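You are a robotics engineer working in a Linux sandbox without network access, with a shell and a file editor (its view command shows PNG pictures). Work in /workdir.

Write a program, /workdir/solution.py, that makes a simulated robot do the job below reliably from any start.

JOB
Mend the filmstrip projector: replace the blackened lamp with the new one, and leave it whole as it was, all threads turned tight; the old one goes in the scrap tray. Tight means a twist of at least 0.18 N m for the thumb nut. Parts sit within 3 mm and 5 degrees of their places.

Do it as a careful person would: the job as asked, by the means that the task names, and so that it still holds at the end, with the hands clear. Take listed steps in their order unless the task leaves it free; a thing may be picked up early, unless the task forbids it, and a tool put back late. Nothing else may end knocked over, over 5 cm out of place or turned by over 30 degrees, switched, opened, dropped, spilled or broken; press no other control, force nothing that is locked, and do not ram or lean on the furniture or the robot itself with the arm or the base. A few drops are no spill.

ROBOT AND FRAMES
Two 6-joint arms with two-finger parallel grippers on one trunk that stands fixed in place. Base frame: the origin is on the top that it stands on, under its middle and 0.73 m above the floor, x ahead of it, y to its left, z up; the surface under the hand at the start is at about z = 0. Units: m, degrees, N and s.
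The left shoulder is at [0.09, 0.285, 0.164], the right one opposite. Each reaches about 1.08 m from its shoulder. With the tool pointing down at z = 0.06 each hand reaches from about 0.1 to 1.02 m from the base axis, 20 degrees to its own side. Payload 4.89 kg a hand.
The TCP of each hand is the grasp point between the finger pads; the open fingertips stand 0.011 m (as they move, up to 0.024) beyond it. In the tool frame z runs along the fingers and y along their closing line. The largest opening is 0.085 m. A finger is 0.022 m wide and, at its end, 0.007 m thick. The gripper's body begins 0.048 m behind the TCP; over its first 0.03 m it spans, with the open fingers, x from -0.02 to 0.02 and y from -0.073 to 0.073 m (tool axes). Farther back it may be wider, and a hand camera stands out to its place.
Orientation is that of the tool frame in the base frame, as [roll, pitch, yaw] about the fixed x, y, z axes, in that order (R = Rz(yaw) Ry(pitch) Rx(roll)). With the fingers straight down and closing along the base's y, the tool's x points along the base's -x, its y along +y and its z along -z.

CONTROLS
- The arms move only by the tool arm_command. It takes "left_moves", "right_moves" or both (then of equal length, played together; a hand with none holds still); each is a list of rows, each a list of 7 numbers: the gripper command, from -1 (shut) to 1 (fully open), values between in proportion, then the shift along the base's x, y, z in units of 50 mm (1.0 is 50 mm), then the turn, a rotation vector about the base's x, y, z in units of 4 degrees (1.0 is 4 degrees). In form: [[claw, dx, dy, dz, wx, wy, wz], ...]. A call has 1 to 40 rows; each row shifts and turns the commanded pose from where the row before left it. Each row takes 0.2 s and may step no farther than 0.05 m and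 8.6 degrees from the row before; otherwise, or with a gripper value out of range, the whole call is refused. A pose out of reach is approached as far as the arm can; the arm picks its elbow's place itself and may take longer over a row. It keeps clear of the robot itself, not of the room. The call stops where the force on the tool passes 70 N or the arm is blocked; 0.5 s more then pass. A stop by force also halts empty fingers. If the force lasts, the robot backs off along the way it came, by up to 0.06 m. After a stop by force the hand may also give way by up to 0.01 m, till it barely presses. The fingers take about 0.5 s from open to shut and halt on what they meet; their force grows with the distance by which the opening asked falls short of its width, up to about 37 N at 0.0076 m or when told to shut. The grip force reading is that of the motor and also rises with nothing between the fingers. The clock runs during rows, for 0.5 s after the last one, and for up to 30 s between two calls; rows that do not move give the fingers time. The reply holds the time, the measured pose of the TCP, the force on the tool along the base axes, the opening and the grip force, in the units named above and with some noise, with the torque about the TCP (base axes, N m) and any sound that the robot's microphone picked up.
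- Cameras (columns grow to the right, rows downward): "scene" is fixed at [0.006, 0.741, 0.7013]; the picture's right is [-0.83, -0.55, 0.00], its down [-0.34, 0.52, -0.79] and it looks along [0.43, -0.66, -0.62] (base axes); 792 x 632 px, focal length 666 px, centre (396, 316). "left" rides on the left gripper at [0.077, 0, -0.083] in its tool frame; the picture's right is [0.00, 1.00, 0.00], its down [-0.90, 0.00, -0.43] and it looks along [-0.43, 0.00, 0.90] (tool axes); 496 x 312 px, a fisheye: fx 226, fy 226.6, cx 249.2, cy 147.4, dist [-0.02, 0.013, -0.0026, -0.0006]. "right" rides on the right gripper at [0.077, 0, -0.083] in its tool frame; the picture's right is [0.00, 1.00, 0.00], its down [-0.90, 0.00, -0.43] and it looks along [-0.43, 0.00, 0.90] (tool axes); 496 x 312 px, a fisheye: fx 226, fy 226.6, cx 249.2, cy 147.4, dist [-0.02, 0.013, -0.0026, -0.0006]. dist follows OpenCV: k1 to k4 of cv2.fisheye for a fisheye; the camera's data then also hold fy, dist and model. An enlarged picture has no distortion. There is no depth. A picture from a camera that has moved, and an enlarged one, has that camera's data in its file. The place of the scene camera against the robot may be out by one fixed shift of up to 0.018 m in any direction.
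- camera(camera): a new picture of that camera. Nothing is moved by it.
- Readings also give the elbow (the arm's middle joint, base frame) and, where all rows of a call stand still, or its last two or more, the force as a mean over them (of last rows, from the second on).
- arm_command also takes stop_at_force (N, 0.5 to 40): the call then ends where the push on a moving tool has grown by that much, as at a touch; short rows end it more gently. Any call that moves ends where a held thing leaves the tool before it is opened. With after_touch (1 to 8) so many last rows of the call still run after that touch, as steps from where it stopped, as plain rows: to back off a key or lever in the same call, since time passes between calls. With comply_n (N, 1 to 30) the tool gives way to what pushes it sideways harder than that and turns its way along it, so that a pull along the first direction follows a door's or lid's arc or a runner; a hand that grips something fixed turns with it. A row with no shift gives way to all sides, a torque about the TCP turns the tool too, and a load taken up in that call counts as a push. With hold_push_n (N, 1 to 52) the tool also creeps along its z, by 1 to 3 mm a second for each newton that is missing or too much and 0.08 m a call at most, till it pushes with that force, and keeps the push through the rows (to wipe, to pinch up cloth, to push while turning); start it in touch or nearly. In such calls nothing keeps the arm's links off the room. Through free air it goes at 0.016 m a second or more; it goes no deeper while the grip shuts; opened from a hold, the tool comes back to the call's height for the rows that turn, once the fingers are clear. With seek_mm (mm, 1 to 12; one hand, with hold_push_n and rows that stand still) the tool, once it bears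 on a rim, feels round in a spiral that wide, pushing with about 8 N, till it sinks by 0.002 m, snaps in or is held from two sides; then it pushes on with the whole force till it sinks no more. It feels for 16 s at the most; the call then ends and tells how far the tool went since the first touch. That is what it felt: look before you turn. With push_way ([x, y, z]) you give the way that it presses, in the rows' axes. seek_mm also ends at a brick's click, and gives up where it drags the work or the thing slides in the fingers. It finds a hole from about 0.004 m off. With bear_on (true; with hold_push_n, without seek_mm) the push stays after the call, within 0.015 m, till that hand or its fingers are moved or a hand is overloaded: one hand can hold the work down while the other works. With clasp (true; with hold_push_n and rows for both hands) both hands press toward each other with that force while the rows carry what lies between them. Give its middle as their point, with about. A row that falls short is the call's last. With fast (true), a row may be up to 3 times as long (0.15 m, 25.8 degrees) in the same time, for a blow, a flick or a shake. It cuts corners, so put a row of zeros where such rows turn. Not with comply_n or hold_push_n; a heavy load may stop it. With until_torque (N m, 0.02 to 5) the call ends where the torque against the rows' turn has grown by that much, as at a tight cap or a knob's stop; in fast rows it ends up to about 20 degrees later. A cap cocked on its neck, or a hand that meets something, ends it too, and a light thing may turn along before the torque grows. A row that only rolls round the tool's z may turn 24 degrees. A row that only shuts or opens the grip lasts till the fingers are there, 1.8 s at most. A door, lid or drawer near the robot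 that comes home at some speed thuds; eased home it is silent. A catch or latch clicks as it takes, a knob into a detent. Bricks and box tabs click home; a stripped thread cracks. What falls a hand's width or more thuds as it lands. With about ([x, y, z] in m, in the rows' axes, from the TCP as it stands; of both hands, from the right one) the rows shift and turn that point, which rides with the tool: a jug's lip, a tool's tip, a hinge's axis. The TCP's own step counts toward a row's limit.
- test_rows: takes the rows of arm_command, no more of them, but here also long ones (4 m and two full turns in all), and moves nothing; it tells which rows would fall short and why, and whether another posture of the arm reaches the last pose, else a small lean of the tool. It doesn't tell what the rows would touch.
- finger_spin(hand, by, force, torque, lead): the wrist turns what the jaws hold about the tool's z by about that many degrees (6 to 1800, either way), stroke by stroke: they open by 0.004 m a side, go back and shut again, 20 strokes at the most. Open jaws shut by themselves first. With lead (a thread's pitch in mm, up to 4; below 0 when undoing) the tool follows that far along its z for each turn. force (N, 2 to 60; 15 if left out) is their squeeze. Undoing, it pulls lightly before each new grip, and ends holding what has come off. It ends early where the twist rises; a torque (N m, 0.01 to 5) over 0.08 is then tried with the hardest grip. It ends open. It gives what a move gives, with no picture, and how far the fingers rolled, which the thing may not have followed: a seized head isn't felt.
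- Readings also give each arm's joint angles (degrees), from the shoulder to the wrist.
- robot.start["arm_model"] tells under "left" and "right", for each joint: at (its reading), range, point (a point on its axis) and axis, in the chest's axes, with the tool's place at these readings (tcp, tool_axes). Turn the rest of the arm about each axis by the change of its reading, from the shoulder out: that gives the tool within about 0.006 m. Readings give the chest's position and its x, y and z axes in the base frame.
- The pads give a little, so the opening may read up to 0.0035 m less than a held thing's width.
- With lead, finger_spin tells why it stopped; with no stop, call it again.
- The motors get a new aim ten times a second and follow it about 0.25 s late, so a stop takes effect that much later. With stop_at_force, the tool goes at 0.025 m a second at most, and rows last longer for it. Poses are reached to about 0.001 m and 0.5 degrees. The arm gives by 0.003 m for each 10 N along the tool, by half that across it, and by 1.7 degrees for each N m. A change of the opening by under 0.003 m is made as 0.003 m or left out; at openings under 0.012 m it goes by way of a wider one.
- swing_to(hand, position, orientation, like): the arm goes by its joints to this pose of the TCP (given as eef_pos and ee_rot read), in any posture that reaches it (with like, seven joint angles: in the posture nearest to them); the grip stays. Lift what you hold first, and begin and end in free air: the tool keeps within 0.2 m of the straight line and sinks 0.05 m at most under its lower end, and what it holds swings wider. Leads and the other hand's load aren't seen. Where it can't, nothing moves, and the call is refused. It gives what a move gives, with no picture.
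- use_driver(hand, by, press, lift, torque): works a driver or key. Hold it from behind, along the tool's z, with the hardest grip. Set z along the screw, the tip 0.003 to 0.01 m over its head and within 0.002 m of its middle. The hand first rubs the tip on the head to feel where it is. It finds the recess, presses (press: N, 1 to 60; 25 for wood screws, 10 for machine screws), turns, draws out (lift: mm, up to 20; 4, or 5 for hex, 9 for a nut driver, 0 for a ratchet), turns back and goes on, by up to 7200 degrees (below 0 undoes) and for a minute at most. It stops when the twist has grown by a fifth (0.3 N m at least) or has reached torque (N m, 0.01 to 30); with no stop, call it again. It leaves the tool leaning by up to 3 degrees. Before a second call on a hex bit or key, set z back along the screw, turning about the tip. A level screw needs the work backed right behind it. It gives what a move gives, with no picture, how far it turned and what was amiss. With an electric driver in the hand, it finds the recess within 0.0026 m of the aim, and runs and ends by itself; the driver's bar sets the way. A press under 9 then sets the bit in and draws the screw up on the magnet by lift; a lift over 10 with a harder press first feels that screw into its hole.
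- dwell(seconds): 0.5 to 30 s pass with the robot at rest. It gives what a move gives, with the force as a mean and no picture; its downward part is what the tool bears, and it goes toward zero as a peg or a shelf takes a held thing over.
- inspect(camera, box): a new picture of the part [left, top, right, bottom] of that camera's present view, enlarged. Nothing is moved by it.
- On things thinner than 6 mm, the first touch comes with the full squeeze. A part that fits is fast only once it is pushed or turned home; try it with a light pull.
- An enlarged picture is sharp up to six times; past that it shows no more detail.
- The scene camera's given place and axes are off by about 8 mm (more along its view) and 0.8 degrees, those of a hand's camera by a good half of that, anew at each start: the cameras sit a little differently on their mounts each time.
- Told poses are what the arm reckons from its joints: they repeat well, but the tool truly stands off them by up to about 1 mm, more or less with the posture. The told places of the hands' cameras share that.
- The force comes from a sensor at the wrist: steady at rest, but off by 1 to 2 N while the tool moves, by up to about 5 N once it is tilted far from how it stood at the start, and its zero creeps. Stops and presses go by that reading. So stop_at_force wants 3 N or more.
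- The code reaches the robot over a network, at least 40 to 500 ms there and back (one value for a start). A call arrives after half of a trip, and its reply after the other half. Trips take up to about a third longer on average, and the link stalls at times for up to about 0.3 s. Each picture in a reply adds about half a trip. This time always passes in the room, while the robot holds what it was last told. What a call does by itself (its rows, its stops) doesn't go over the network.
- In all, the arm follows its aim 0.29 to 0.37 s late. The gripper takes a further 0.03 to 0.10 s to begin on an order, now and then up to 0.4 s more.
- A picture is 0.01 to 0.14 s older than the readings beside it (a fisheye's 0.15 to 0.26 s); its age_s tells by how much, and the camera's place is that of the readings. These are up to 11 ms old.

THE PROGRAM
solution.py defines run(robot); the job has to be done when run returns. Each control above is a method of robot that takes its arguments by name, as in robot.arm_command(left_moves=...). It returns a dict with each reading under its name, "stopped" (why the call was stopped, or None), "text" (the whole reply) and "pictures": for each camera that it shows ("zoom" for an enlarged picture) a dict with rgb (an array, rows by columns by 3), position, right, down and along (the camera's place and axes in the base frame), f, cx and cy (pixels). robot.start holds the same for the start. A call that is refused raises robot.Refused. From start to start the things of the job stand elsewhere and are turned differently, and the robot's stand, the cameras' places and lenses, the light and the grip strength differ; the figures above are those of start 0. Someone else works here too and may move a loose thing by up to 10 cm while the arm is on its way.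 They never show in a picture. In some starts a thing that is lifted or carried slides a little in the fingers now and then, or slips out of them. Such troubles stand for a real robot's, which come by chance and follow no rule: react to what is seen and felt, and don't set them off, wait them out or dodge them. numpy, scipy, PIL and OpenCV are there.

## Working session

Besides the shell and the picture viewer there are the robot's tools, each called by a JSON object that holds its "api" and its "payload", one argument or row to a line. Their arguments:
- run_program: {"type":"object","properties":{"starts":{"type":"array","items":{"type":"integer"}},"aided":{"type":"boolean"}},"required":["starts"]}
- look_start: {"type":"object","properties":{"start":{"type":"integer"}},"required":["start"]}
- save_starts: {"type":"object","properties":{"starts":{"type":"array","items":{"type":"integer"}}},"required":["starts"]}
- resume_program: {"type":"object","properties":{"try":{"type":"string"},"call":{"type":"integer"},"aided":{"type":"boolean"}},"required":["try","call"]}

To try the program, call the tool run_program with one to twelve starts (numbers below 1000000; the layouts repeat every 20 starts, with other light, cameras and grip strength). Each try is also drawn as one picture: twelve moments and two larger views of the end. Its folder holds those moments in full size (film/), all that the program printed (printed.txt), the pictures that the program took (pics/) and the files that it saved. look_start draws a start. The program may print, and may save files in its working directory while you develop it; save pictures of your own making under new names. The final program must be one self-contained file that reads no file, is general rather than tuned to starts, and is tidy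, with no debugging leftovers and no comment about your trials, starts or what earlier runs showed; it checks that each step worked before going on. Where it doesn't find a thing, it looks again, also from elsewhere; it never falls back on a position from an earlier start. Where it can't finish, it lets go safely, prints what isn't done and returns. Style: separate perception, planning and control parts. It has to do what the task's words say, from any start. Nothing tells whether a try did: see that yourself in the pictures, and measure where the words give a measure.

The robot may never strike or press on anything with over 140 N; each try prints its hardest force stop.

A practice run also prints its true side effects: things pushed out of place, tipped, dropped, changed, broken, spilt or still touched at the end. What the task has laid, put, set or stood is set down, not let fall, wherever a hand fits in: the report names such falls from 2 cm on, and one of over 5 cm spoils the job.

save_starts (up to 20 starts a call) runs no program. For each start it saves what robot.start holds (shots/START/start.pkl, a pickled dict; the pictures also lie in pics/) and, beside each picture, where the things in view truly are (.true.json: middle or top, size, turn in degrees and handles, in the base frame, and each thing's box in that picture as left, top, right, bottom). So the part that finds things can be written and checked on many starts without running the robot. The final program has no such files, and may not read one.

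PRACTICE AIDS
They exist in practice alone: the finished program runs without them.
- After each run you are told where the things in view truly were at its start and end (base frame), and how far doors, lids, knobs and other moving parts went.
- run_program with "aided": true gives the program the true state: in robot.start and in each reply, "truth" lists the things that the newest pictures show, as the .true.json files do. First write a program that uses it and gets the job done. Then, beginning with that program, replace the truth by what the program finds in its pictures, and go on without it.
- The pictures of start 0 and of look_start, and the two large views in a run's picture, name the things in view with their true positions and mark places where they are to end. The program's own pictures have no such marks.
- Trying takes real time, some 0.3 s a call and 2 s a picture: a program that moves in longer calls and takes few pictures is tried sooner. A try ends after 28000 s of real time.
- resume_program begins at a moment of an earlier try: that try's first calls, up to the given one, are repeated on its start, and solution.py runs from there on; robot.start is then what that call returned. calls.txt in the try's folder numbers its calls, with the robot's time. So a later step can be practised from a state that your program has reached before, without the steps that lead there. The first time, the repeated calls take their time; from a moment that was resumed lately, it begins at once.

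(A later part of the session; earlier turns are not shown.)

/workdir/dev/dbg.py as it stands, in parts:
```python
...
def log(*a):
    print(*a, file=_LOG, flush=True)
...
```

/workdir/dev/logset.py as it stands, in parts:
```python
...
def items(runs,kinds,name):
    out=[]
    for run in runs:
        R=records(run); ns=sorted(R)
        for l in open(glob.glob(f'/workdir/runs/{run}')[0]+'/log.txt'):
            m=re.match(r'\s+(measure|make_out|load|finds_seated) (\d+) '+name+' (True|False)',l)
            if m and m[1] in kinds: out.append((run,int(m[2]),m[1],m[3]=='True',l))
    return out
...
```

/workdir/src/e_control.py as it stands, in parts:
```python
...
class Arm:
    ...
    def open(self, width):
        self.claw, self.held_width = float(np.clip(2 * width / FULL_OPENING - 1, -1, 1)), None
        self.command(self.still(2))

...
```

View /workdir/pics/a.png

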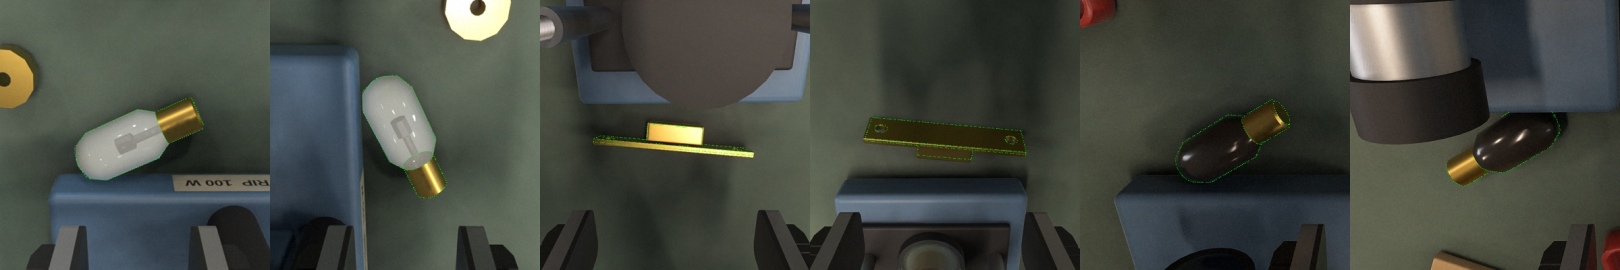

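```bash
cd /workdir && cat > dev/sup.py <<'EOF'
import re,sys,glob,collections,numpy as np
D=collections.defaultdict(list)
for p in sys.argv[1:]:
  for f in glob.glob(f'/workdir/runs/{p}*/log.txt'):
    for l in open(f):
        m=re.match(r'\s+(measure|load) (\d+) ([a-z ]+) (True|False) sup ([\d.]+).*ERR \[([^\]]*)\]',l)
        if m:
            e=np.array(m[6].split(),float); n=m[3].replace('first ','').replace('second ','')
            D[m[1],n].append((float(m[5]),np.hypot(*e[:2]),m[4]=='True',f.split('/')[3][:12].replace('start','')+':'+m[2]))
for k,v in sorted(D.items()):
    good=np.array([s for s,e,ok,_ in v if e<2.5]); bad=sorted([(s,round(e,1),w) for s,e,ok,w in v if e>=2.5])[::-1][:3]
    print(*k,len(good),'good pct 0/2/10/50:',np.round(np.percentile(good,[0,2,10,50]),2),'| bad',*['%.2f/%smm@%s'%b for b in bad])
EOF
python dev/sup.py 028 029; grep -h 'find projector' runs/02[89]*/log.txt | sed -e 's/.*True \[//' -e 's/\].*//' | awk '{printf "%s ", $NF}' | head -c 400
```

```text
load chimney 87 good pct 0/2/10/50: [0.6  0.61 0.64 0.72] | bad
load clamp bar 64 good pct 0/2/10/50: [0.2  0.4  0.64 0.68] | bad 0.20/9.9mm@028_10:183 0.16/8.5mm@028_3:225 0.15/7.2mm@028_6:230
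load hood 71 good pct 0/2/10/50: [0.76 0.77 0.78 0.81] | bad
load new lamp 146 good pct 0/2/10/50: [0.51 0.53 0.57 0.65] | bad
load nut 140 good pct 0/2/10/50: [0.53 0.55 0.59 0.64] | bad
load old lamp 36 good pct 0/2/10/50: [0.47 0.48 0.53 0.6 ] | bad
measure chimney 78 good pct 0/2/10/50: [0.63 0.64 0.7  0.77] | bad
measure clamp bar 85 good pct 0/2/10/50: [0.26 0.26 0.29 0.72] | bad
measure holder 56 good pct 0/2/10/50: [0.5  0.5  0.55 0.7 ] | bad 0.71/2.6mm@029_13:100
measure hood 71 good pct 0/2/10/50: [0.81 0.82 0.85 0.89] | bad 0.26/46.7mm@028_2:359 0.11/77.2mm@028_7:363
measure new lamp 109 good pct 0/2/10/50: [0.12 0.44 0.6  0.69] | bad 0.20/746.8mm@029_11:391 0.20/743.3mm@029_11:236 0.18/747.3mm@029_11:304
measure nut 321 good pct 0/2/10/50: [0.53 0.56 0.58 0.63] | bad 0.77/2.5mm@029_0:377 0.45/3.9mm@028_7:307 0.21/199.4mm@028_18:381
measure old lamp 45 good pct 0/2/10/50: [0.5  0.52 0.57 0.63] | bad
measure projector 309 good pct 0/2/10/50: [0.42 0.46 0.55 0.67] | bad 0.65/4.5mm@029_19:84 0.62/3.3mm@029_0:142 0.60/4.3mm@028_18:91
measure tray 31 good pct 0/2/10/50: [0.58 0.59 0.61 0.69] | bad 0.49/3.0mm@028_16:47
0.6) 0.66) 0.65) 0.59) 0.14) 0.05) 0.56) 0.6) 0.53) 0.64) 0.58) 0.6) 0.65) 0.71) 0.56) 0.63) 0.59) 0.66) 0.64) 0.48) 0.61) 0.61) 0.58) 0.62) 0.63) 0.61) 
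```

```bash
cd /workdir && ls -la . src dev && wc -l src/* && cat src/a_geometry.py src/b_models.py
```

```text
.:
total 132
drwxr-xr-x  8 agent agent  4096 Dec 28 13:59 .
drwxr-xr-x 22 root  root   4096 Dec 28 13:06 ..
drwxr-xr-x  2 agent agent  4096 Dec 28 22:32 dev
drwxr-xr-x  2 agent agent  4096 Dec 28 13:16 pics
drwxr-xr-x 75 agent agent  4096 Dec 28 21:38 runs
drwxr-xr-x 22 agent agent  4096 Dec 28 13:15 shots
-rw-r--r--  1 agent agent 92290 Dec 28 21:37 solution.py
drwxr-xr-x  2 agent agent  4096 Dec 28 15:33 src
drwxr-xr-x  3 agent agent  4096 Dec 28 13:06 start0

dev:
total 168
drwxr-xr-x 2 agent agent 4096 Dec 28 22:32 .
drwxr-xr-x 8 agent agent 4096 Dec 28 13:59 ..
-rw-r--r-- 1 agent agent  791 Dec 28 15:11 build.py
-rw-r--r-- 1 agent agent  646 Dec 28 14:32 cal0.py
-rw-r--r-- 1 agent agent 1970 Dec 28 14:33 cal1.py
-rw-r--r-- 1 agent agent  637 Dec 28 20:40 chains.py
-rw-r--r-- 1 agent agent 1273 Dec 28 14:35 col.py
-rw-r--r-- 1 agent agent 1742 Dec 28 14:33 corr.pkl
-rw-r--r-- 1 agent agent 9385 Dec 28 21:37 dbg.py
-rw-r--r-- 1 agent agent  944 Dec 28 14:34 dimfit.py
-rw-r--r-- 1 agent agent  711 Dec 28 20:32 dims.py
-rw-r--r-- 1 agent agent 1378 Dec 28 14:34 dims2.py
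-rw-r--r-- 1 agent agent 2340 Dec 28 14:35 dims3.py
-rw-r--r-- 1 agent agent  598 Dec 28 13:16 e1.py
-rw-r--r-- 1 agent agent  653 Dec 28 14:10 e10.py
-rw-r--r-- 1 agent agent  401 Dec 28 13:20 e2.py
-rw-r--r-- 1 agent agent 1373 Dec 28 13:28 e3.py
-rw-r--r-- 1 agent agent 1959 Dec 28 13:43 e4.py
-rw-r--r-- 1 agent agent  430 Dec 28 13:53 e5.py
-rw-r--r-- 1 agent agent  737 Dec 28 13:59 e6.py
-rw-r--r-- 1 agent agent  872 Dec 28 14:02 e7.py
-rw-r--r-- 1 agent agent 1303 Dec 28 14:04 e8.py
-rw-r--r-- 1 agent agent 1642 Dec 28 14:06 e9.py
-rw-r--r-- 1 agent agent  445 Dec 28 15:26 ed.py
-rw-r--r-- 1 agent agent 1247 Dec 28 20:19 fake.py
-rw-r--r-- 1 agent agent 1096 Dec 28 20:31 ins.py
-rwxr-xr-x 1 agent agent  601 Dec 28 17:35 lg.sh
-rw-r--r-- 1 agent agent 2982 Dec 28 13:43 lib0.py
-rw-r--r-- 1 agent agent 7812 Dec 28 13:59 lib1.py
-rw-r--r-- 1 agent agent  581 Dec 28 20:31 logset.py
-rw-r--r-- 1 agent agent  999 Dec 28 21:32 mapv.py
-rw-r--r-- 1 agent agent 1064 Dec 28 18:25 mont.py
-rw-r--r-- 1 agent agent  827 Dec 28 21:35 park.py
-rw-r--r-- 1 agent agent 2516 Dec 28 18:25 pl.py
-rw-r--r-- 1 agent agent  293 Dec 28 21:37 plan1.py
-rw-r--r-- 1 agent agent  789 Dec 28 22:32 sup.py
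-rw-r--r-- 1 agent agent 1409 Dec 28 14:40 t_over.py
-rw-r--r-- 1 agent agent  588 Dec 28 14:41 t_tint.py
-rw-r--r-- 1 agent agent  381 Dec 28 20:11 x1.py

src:
total 100
drwxr-xr-x 2 agent agent  4096 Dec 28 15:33 .
drwxr-xr-x 8 agent agent  4096 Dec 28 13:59 ..
-rw-r--r-- 1 agent agent  7051 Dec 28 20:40 a_geometry.py
-rw-r--r-- 1 agent agent  9746 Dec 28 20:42 b_models.py
-rw-r--r-- 1 agent agent 25265 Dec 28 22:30 c_perception.py
-rw-r--r-- 1 agent agent 15132 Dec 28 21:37 d_planning.py
-rw-r--r-- 1 agent agent  5712 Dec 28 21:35 e_control.py
-rw-r--r-- 1 agent agent 19869 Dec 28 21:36 f_job.py
  195 src/a_geometry.py
  194 src/b_models.py
  484 src/c_perception.py
  298 src/d_planning.py
  138 src/e_control.py
  457 src/f_job.py
 1766 total
"""Replace the blackened lamp of a filmstrip projector with the new one.

The left arm does the work and looks with its own camera. Lengths are in metres, angles in
degrees, and poses are 4 x 4 matrices in the base frame unless a name says otherwise.
"""
import itertools
from copy import copy
from dataclasses import dataclass
from functools import lru_cache, partial

import cv2
import numpy as np
from numpy.linalg import inv, norm
from scipy import ndimage
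from scipy.optimize import least_squares
from scipy.spatial.transform import Rotation


class Failure(Exception):
    """A step did not work."""


# ==================================================================================================
# Geometry
# ==================================================================================================

def turn(x=0.0, y=0.0, z=0.0):
    """The pose that turns by a rotation vector."""
    pose = np.eye(4)
    pose[:3, :3] = cv2.Rodrigues(np.radians([x, y, z], dtype=float))[0]
    return pose


def shift(x=0.0, y=0.0, z=0.0):
    pose = np.eye(4)
    pose[:3, 3] = x, y, z
    return pose


def place(pose):
    return pose[:3, 3]


def carry(pose, points):
    return np.asarray(points) @ pose[:3, :3].T + place(pose)


def turned(pose, rotation):
    """The pose turned about its own origin by a rotation given in the outer frame."""
    return shift(*place(pose)) @ rotation @ shift(*-place(pose)) @ pose


def rotation_between(start, end):
    return Rotation.from_matrix(end[:3, :3] @ start[:3, :3].T).as_rotvec(degrees=True)


def swing(start, end):
    """The rotation vector that takes one unit vector to another by the shortest way."""
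    axis = np.cross(start, end)
    return axis / max(norm(axis), 1e-12) * np.degrees(np.arctan2(norm(axis), np.dot(start, end)))


def unit(vectors):
    return vectors / np.maximum(norm(vectors, axis=-1, keepdims=True), 1e-12)


def heading(vector):
    return np.degrees(np.arctan2(vector[1], vector[0]))


def tilt(pose):
    return np.degrees(np.arccos(np.clip(pose[2, 2], -1, 1)))


def grid(xs, ys, z=0.0):
    x, y = np.meshgrid(xs, ys, indexing="ij")
    return np.stack([x, y, np.full_like(x, z)], -1)


def line(start, end, step=0.001):
    """Points along a straight edge, each with the edge's direction."""
    start, end = np.asarray(start, float), np.asarray(end, float)
    count = int(np.clip(norm(end - start) / step, 2, 100))
    points = start + np.outer((np.arange(count) + 0.5) / count, end - start)
    return np.c_[points, np.tile(unit(end - start), (count, 1))]


def polygon(corners):
    return np.vstack([line(a, b) for a, b in zip(corners, np.roll(corners, -1, 0))])


def rectangle(x0, x1, y0, y1, z):
    return polygon([(x0, y0, z), (x1, y0, z), (x1, y1, z), (x0, y1, z)])


def circle(radius, z, x=0.0, y=0.0):
    angle = np.linspace(0, 2 * np.pi, int(max(24, 6000 * radius)), endpoint=False)
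    c, s = np.cos(angle), np.sin(angle)
    return np.c_[x + radius * c, y + radius * s, z + 0 * c, -s, c, 0 * c]


def moved(pose, samples):
    """Points with directions (n x 6) in the outer frame."""
    return np.c_[carry(pose, samples[:, :3]), samples[:, 3:] @ pose[:3, :3].T]


def outer_distance(gaps):
    return norm(np.maximum(gaps, 0), axis=-1) + np.minimum(gaps.max(-1), 0)


class Block:
    """A box between two corners."""

    def __init__(self, x0, x1, y0, y1, z0, z1, opaque=True):
        self.opaque = opaque
        self.low, self.high = np.array([x0, y0, z0]), np.array([x1, y1, z1])
        uprights = [line((x, y, z0), (x, y, z1)) for x in (x0, x1) for y in (y0, y1)]
        self.edges = np.vstack([rectangle(x0, x1, y0, y1, z) for z in (z0, z1)] + uprights)
        self.skin = np.empty((0, 6))
        self.points = np.vstack([self.edges[::7, :3], *itertools.product((x0, x1), (y0, y1), (z0, z1))])

    def distance(self, points):
        return outer_distance(np.maximum(self.low - points, points - self.high))


class Round:
    """A body of revolution about an upright axis, from pairs of height and radius."""

    def __init__(self, *profile, x=0.0, y=0.0, opaque=True):
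        self.opaque = opaque
        self.heights, self.radii = np.array(profile, float).T
        self.axis = np.array([x, y])
        self.edges = np.vstack([circle(r, z, x, y) for z, r in (profile[0], profile[-1])])
        self.points = np.vstack([circle(r, z, x, y)[::6, :3] for z, r in profile])
        side = [line((r0, 0, z0), (r1, 0, z1)) for (z0, r0), (z1, r1) in zip(profile, profile[1:])]
        bends = [np.r_[r, 0, z, unit(before[-1, 3:] * (1 - share) + after[0, 3:] * share)]
                 for (z, r), before, after in zip(profile[1:], side, side[1:])
                 for share in np.linspace(0, 1, 12)]
        side = np.vstack(side + bends)
        side[:, 3:] = np.cross([0, 1, 0], side[:, 3:])
        self.skin = np.vstack([moved(shift(x, y) @ turn(z=a), side) for a in range(0, 360, 5)])

    def distance(self, points):
        z = points[..., 2]
        out = norm(points[..., :2] - self.axis, axis=-1) - np.interp(z, self.heights, self.radii)
        along = np.maximum(self.heights[0] - z, z - self.heights[-1])
        return outer_distance(np.stack([out, along], -1))


class Shape:
    """Solids whose edges show in a picture, marks drawn on them, and bulk that only takes room."""

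    def __init__(self, solids=(), marks=(), bulk=()):
        self.solids = [*solids, *bulk]
        self.edges = np.vstack([np.empty((0, 6)), *(solid.edges for solid in solids), *marks])
        self.skin = np.vstack([np.empty((0, 6)), *(solid.skin for solid in solids)])
        self.points = np.vstack([solid.points for solid in self.solids])
        self.middle = np.round((self.points.min(0) + self.points.max(0)) / 2, 3)
        self.radius = norm(self.points - self.middle, axis=1).max()

    def distance(self, points, opaque=False):
        return np.min([solid.distance(points) for solid in self.solids if solid.opaque or not opaque], axis=0)

    def outline(self, eye):
        """Edges and rims as they run for an eye in the shape's frame, hidden ones included."""
        sight = unit(eye - self.skin[:, :3])
        rim = np.abs(np.sum(sight * self.skin[:, 3:], 1)) < 0.045
        rims = np.c_[self.skin[rim, :3], np.cross(sight[rim], self.skin[rim, 3:])]
        return np.vstack([self.edges, rims])


@dataclass
class Body:
    shape: Shape
    pose: np.ndarray

    @property
    def middle(self):
        return carry(self.pose, self.shape.middle)

    @property
    def points(self):
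        return carry(self.pose, self.shape.points)

    def distance(self, points, opaque=False):
        return self.shape.distance(carry(inv(self.pose), points), opaque)

    def gap(self, other, enough=0.03):
        """The distance to another body; beyond `enough` it is only a lower bound."""
        bound = norm(self.middle - other.middle) - self.shape.radius - other.shape.radius
        if bound > enough:
            return bound
        return min(self.distance(other.points).min(), other.distance(self.points).min())


# ==================================================================================================
# Models of the hand and of the things
# ==================================================================================================

FULL_OPENING = 0.085
PAD = 0.011
DOWN = turn(y=180)
CAMERA = Shape(bulk=[Block(0.050, 0.110, -0.028, 0.028, -0.135, -0.070),
                     Block(0.030, 0.080, -0.028, 0.028, -0.150, -0.110)])


def fingertip(opening):
    """How far the fingertips stand beyond the TCP."""
    return 0.0245 - 0.0135 * (opening / FULL_OPENING) ** 2.6


@lru_cache(maxsize=None)
def gripper(millimetres):
    """The gripper at an opening, in the tool frame."""
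    tip, gap = fingertip(millimetres / 1000), millimetres / 2000
    links = [(PAD, 0.008, tip - 0.020, tip), (0.013, 0.015, tip - 0.042, tip - 0.020),
             (0.020, 0.032, -0.050, tip - 0.042)]
    fingers = [Block(-x, x, *sorted((side * gap, side * (gap + thick))), z0, z1)
               for x, thick, z0, z1 in links for side in (-1, 1)]
    return Shape(bulk=fingers + [Block(-0.020, 0.020, -0.073, 0.073, -0.085, -0.048),
                                 Block(-0.039, 0.039, -0.060, 0.060, -0.180, -0.085)])


def hand(tool, opening):
    return Body(gripper(round(opening * 1000)), tool)


# Each tint tests a pixel's redness, blueness and brightness: log ratios, relative to the table's.
TINTS = {
    "table": lambda r, b, v: (r + b < 0.13) & (r > -0.2) & (r < 0.09) & (b > -0.13) & (b < 0.12),
    "blue": lambda r, b, v: (b > 0.13) & (b - r > 0.14),
    "red": lambda r, b, v: (r > 0.6) & (b > -0.3),
    "wood": lambda r, b, v: (r > 0.18) & (r < 0.5) & (b < -0.08) & (b > -0.42),
    "brass": lambda r, b, v: np.where(((b < -0.24) & (r > 0.08) & (r < 0.7)) | ((v > 0.45) & (b < 0.05)) | (v > 0.7),
                                      1.0, 0.5 * ((b < -0.05) & (r > 0.1) & (r < 0.7))),
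    "clear": lambda r, b, v: (r + b > 0.075) & (r < 0.28) & (b > -0.04) & (b - r < 0.13) & (v > -0.8),
    "black": lambda r, b, v: (r + b > 0.11) & (r < 0.45) & (b > -0.1) & (b - r < 0.16) & (v < -0.1),
}


def patch(x0, x1, y0, y1, z, columns=4, rows=4):
    return grid(np.linspace(x0, x1, columns), np.linspace(y0, y1, rows), z).reshape(-1, 3)


def rings(radius, *heights, count=8):
    angle = np.linspace(0, 2 * np.pi, count, endpoint=False)
    return np.array([(radius * np.cos(a), radius * np.sin(a), z) for z in heights for a in angle])


def border(x0, x1, y0, y1, z, count=24):
    points = rectangle(x0, x1, y0, y1, z)[:, :3]
    return points[::len(points) // count]


@dataclass
class Pinch:
    """A way to hold a part. The pads meet `height` up its axis and reach `depth` past that point."""
    height: float
    depth: float
    width: float
    opening: float
    way: tuple = None  # the closing line in the part's frame; None for any diameter
    asides: tuple = (0,)  # how far off the middle of the pads the part may be taken


@dataclass
class Kind:
    """A sort of thing. Its frame stands on the middle of its foot, with z up."""
    shape: Shape
    patches: list  # (tint, points) that tell it in a picture; "not " before a tint turns the test round
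    period: float = 0  # the turn about z after which it looks the same; 0 if it is round
    rests: tuple = ((0, 0),)  # the turns about x and y in which it can lie
    topples: tuple = ()  # turns from which it falls by itself into a more upright rest
    pinches: tuple = ()  # the first is the one with which it goes on the projector
    support: float = 0.4  # the share of its outline that has to show as edges

    def resting(self, rest):
        """The pose in which it lies on the plane z = 0, its middle over the origin."""
        pose = turn(*rest) @ shift(*-self.shape.middle)
        return shift(z=-carry(pose, self.shape.points)[:, 2].min()) @ pose


POST = 0.042
POST_TOP = 0.1505
TRAY_FLOOR = 0.004

# The projector's frame stands under the lamp, with x along the two posts and the lens toward -y.
PROJECTOR = Kind(
    Shape([Block(-0.0622, 0.0622, -0.155, 0.045, 0, 0.027),
           Block(-0.051, 0.051, -0.0255, 0.0255, 0.027, 0.0355),
           *(Round((0.036, 0.005), (0.112, 0.005), x=x) for x in (-POST, POST)),
           *(Round((0.112, 0.003), (0.1495, 0.003), (POST_TOP, 0.002), x=x) for x in (-POST, POST)),
           *(Round((0.027, 0.012), (0.0925, 0.012), x=x, y=-0.068) for x in (-0.046, 0.046)),
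           *(Round((0.0925, 0.0073), (0.1015, 0.007), x=x, y=-0.068) for x in (-0.046, 0.046))],
          bulk=[Block(-0.031, 0.031, -0.072, -0.057, 0.028, 0.107),
                Block(-0.019, 0.019, -0.150, -0.030, 0.055, 0.094),
                Round((0.036, 0.018), (0.042, 0.018)), Round((0.042, 0.011), (0.052, 0.011))]),
    [("blue", np.vstack([patch(-0.056, -0.04, -0.148, -0.1, 0.028, 2), patch(0.04, 0.056, -0.148, -0.1, 0.028, 2),
                         patch(-0.056, 0.056, 0.038, 0.038, 0.028, 8, 1)])),
     ("blue", patch(-0.026, 0.026, -0.065, -0.065, 0.105, 6, 1)),
     ("not blue", patch(-0.012, 0.012, -0.145, -0.085, 0.08, 3)),
     ("not blue", patch(-0.046, 0.046, -0.074, -0.062, 0.092, 2, 3)),
     ("not blue", border(-0.072, 0.072, -0.165, 0.055, 0.028))],
    period=360, support=0.25)

HOOD = Kind(
    Shape([Block(-0.055, 0.055, -0.029, 0.029, 0, 0.104)],
          [rectangle(x - 0.0015, x + 0.0015, -0.02, 0.02, 0.104) for x in 0.008 * np.arange(-2, 3)]),
    [("blue", border(-0.053, 0.053, -0.027, 0.027, 0.102)), ("blue", border(-0.053, 0.053, -0.027, 0.027, 0.002))],
    period=180, pinches=(Pinch(0.095, 0.010, 0.058, 0.080, (0, 1, 0)),))

# The bar's edges are rounded, so they show inside its bulk.
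BAR = Kind(
    Shape([Block(-0.05, 0.05, -0.011, 0.011, 0.0014, 0.0034), Block(-0.0176, 0.0176, -0.007, 0.007, 0.0034, 0.0152)],
          [circle(0.004, z, x) for x in (-POST, POST) for z in (0.0014, 0.0034)],
          [Block(-0.05, 0.05, -0.011, 0.011, 0, 0.0034, opaque=False),
           Block(-0.0176, 0.0176, -0.0066, 0.0066, 0.0034, 0.0166, opaque=False)]),
    [("brass", np.vstack([border(-0.048, 0.048, -0.008, 0.008, 0.002), patch(-0.015, 0.015, -0.004, 0.004, 0.013, 4, 2)]))],
    period=180, rests=((0, 0), (107, 0), (180, 0)), topples=((35, 0), (135, 0)),
    pinches=(Pinch(0.012, 0.0055, 0.014, 0.034, (0, 1, 0)), Pinch(0.0185, 0.0055, 0.0356, 0.052, (1, 0, 0)),
             Pinch(0.002, 0.0025, 0.022, 0.032, (0, 1, 0))))

CHIMNEY = Kind(
    Shape([Round((0, 0.022), (0.075, 0.022))], [circle(0.022, 0.058), circle(0.022, 0.008)]),
    [("black", np.vstack([rings(0.019, 0.061, 0.073), rings(0.008, 0.067)]))],
    rests=((0, 0), (0, 90), (0, 180)),
    pinches=(Pinch(0.068, 0.008, 0.044, 0.062), Pinch(0.0375, 0.012, 0.044, 0.062), Pinch(0.012, 0.008, 0.044, 0.062)))

NUT = Kind(
    Shape([Round((0.004, 0.0132), (0.014, 0.0132)), Round((0, 0.006), (0.004, 0.006))],
          [circle(0.0032, z) for z in (0, 0.014)]),
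    [("brass", rings(0.011, 0.006, 0.013))],
    rests=((0, 0), (0, 90), (0, 180)), topples=((0, 15),), pinches=(Pinch(0.009, 0.006, 0.027, 0.045),))


def lamp_kind(glass):
    return Kind(
        Shape([Round((0, 0.0066), (0.0012, 0.008), (0.018, 0.008)),
               Round((0.018, 0.008), (0.0251, 0.0125), (0.0524, 0.0125), (0.0599, 0.0087), (0.0627, 0.001),
                     opaque=glass == "black")]),
        [(glass, np.vstack([rings(0.010, 0.028, 0.04, 0.052), rings(0.004, 0.058)])),
         ("brass", rings(0.005, 0.005, 0.011, 0.017))],
        rests=((0, 0), (0, 90)), support=0.35,
        pinches=(Pinch(0.041, 0.009, 0.0245, 0.039),
                 Pinch(0.0313, 0.008, 0.062, 0.078, (0, 0, 1), (0, 0.005, -0.005, 0.008, -0.008))))


TRAY = Kind(
    Shape(marks=[*(rectangle(-0.0555, 0.0555, -0.0454, 0.0454, z) for z in (0.0042, 0.0203)),
                 rectangle(-0.053, 0.053, -0.0428, 0.0428, 0.0203)],
          bulk=[Block(-0.055, 0.055, -0.045, 0.045, 0, TRAY_FLOOR),
                *(Block(x - 0.002, x + 0.002, -0.045, 0.045, 0, 0.020) for x in (-0.053, 0.053)),
                *(Block(-0.055, 0.055, y - 0.002, y + 0.002, 0, 0.020) for y in (-0.043, 0.043))]),
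    [("red", border(-0.051, 0.051, -0.041, 0.041, 0.018)), ("not red", border(-0.064, 0.064, -0.054, 0.054, 0.018))],
    period=180)

HOLDER = Kind(
    Shape([Block(-0.04, 0.04, -0.04, 0.04, 0, 0.010), Round((0.010, 0.013), (0.022, 0.013))]),
    [("wood", border(-0.037, 0.037, -0.037, 0.037, 0.010)), ("not wood", border(-0.047, 0.047, -0.047, 0.047, 0.005))],
    period=90)

LEAFLET = Kind(
    Shape([Block(0, 0.002, -0.21, 0.21, 0, 0.297)]),
    [("clear", np.array([(0, y, z) for y in np.linspace(-0.202, 0.202, 12) for z in (0.008, 0.11)])),
     ("table", patch(-0.012, -0.012, -0.2, 0.2, -0.006, 1, 12)),
     ("not clear", np.array([(0, y, z) for y in (-0.222, 0.222) for z in (0.01, 0.04, 0.07, 0.1)]))],
    period=360, rests=((0, 26.8),))

KINDS = {"projector": PROJECTOR, "leaflet": LEAFLET, "tray": TRAY, "holder": HOLDER,
         "hood": HOOD, "clamp bar": BAR, "chimney": CHIMNEY, "first nut": NUT, "second nut": NUT,
         "old lamp": lamp_kind("black"), "new lamp": lamp_kind("clear")}


@dataclass
class Seat:
    """Where a part sits on the projector, and how high over that it first meets its guide."""
    pose: np.ndarray
    entry: float


SEATS = {"old lamp": Seat(shift(z=0.042), 0.010), "new lamp": Seat(shift(z=0.042), 0.010),
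         "chimney": Seat(shift(z=0.036), 0.006), "clamp bar": Seat(shift(z=0.1115), 0.038),
         "hood": Seat(shift(z=0.030), 0.019),
         "first nut": Seat(shift(-POST, 0, 0.134), 0.016), "second nut": Seat(shift(POST, 0, 0.134), 0.016)}
NUTS = ("first nut", "second nut")
COVERS = ("chimney", "clamp bar", "hood")
SUPPORTS = ("projector", "hood", "tray", "holder")
```

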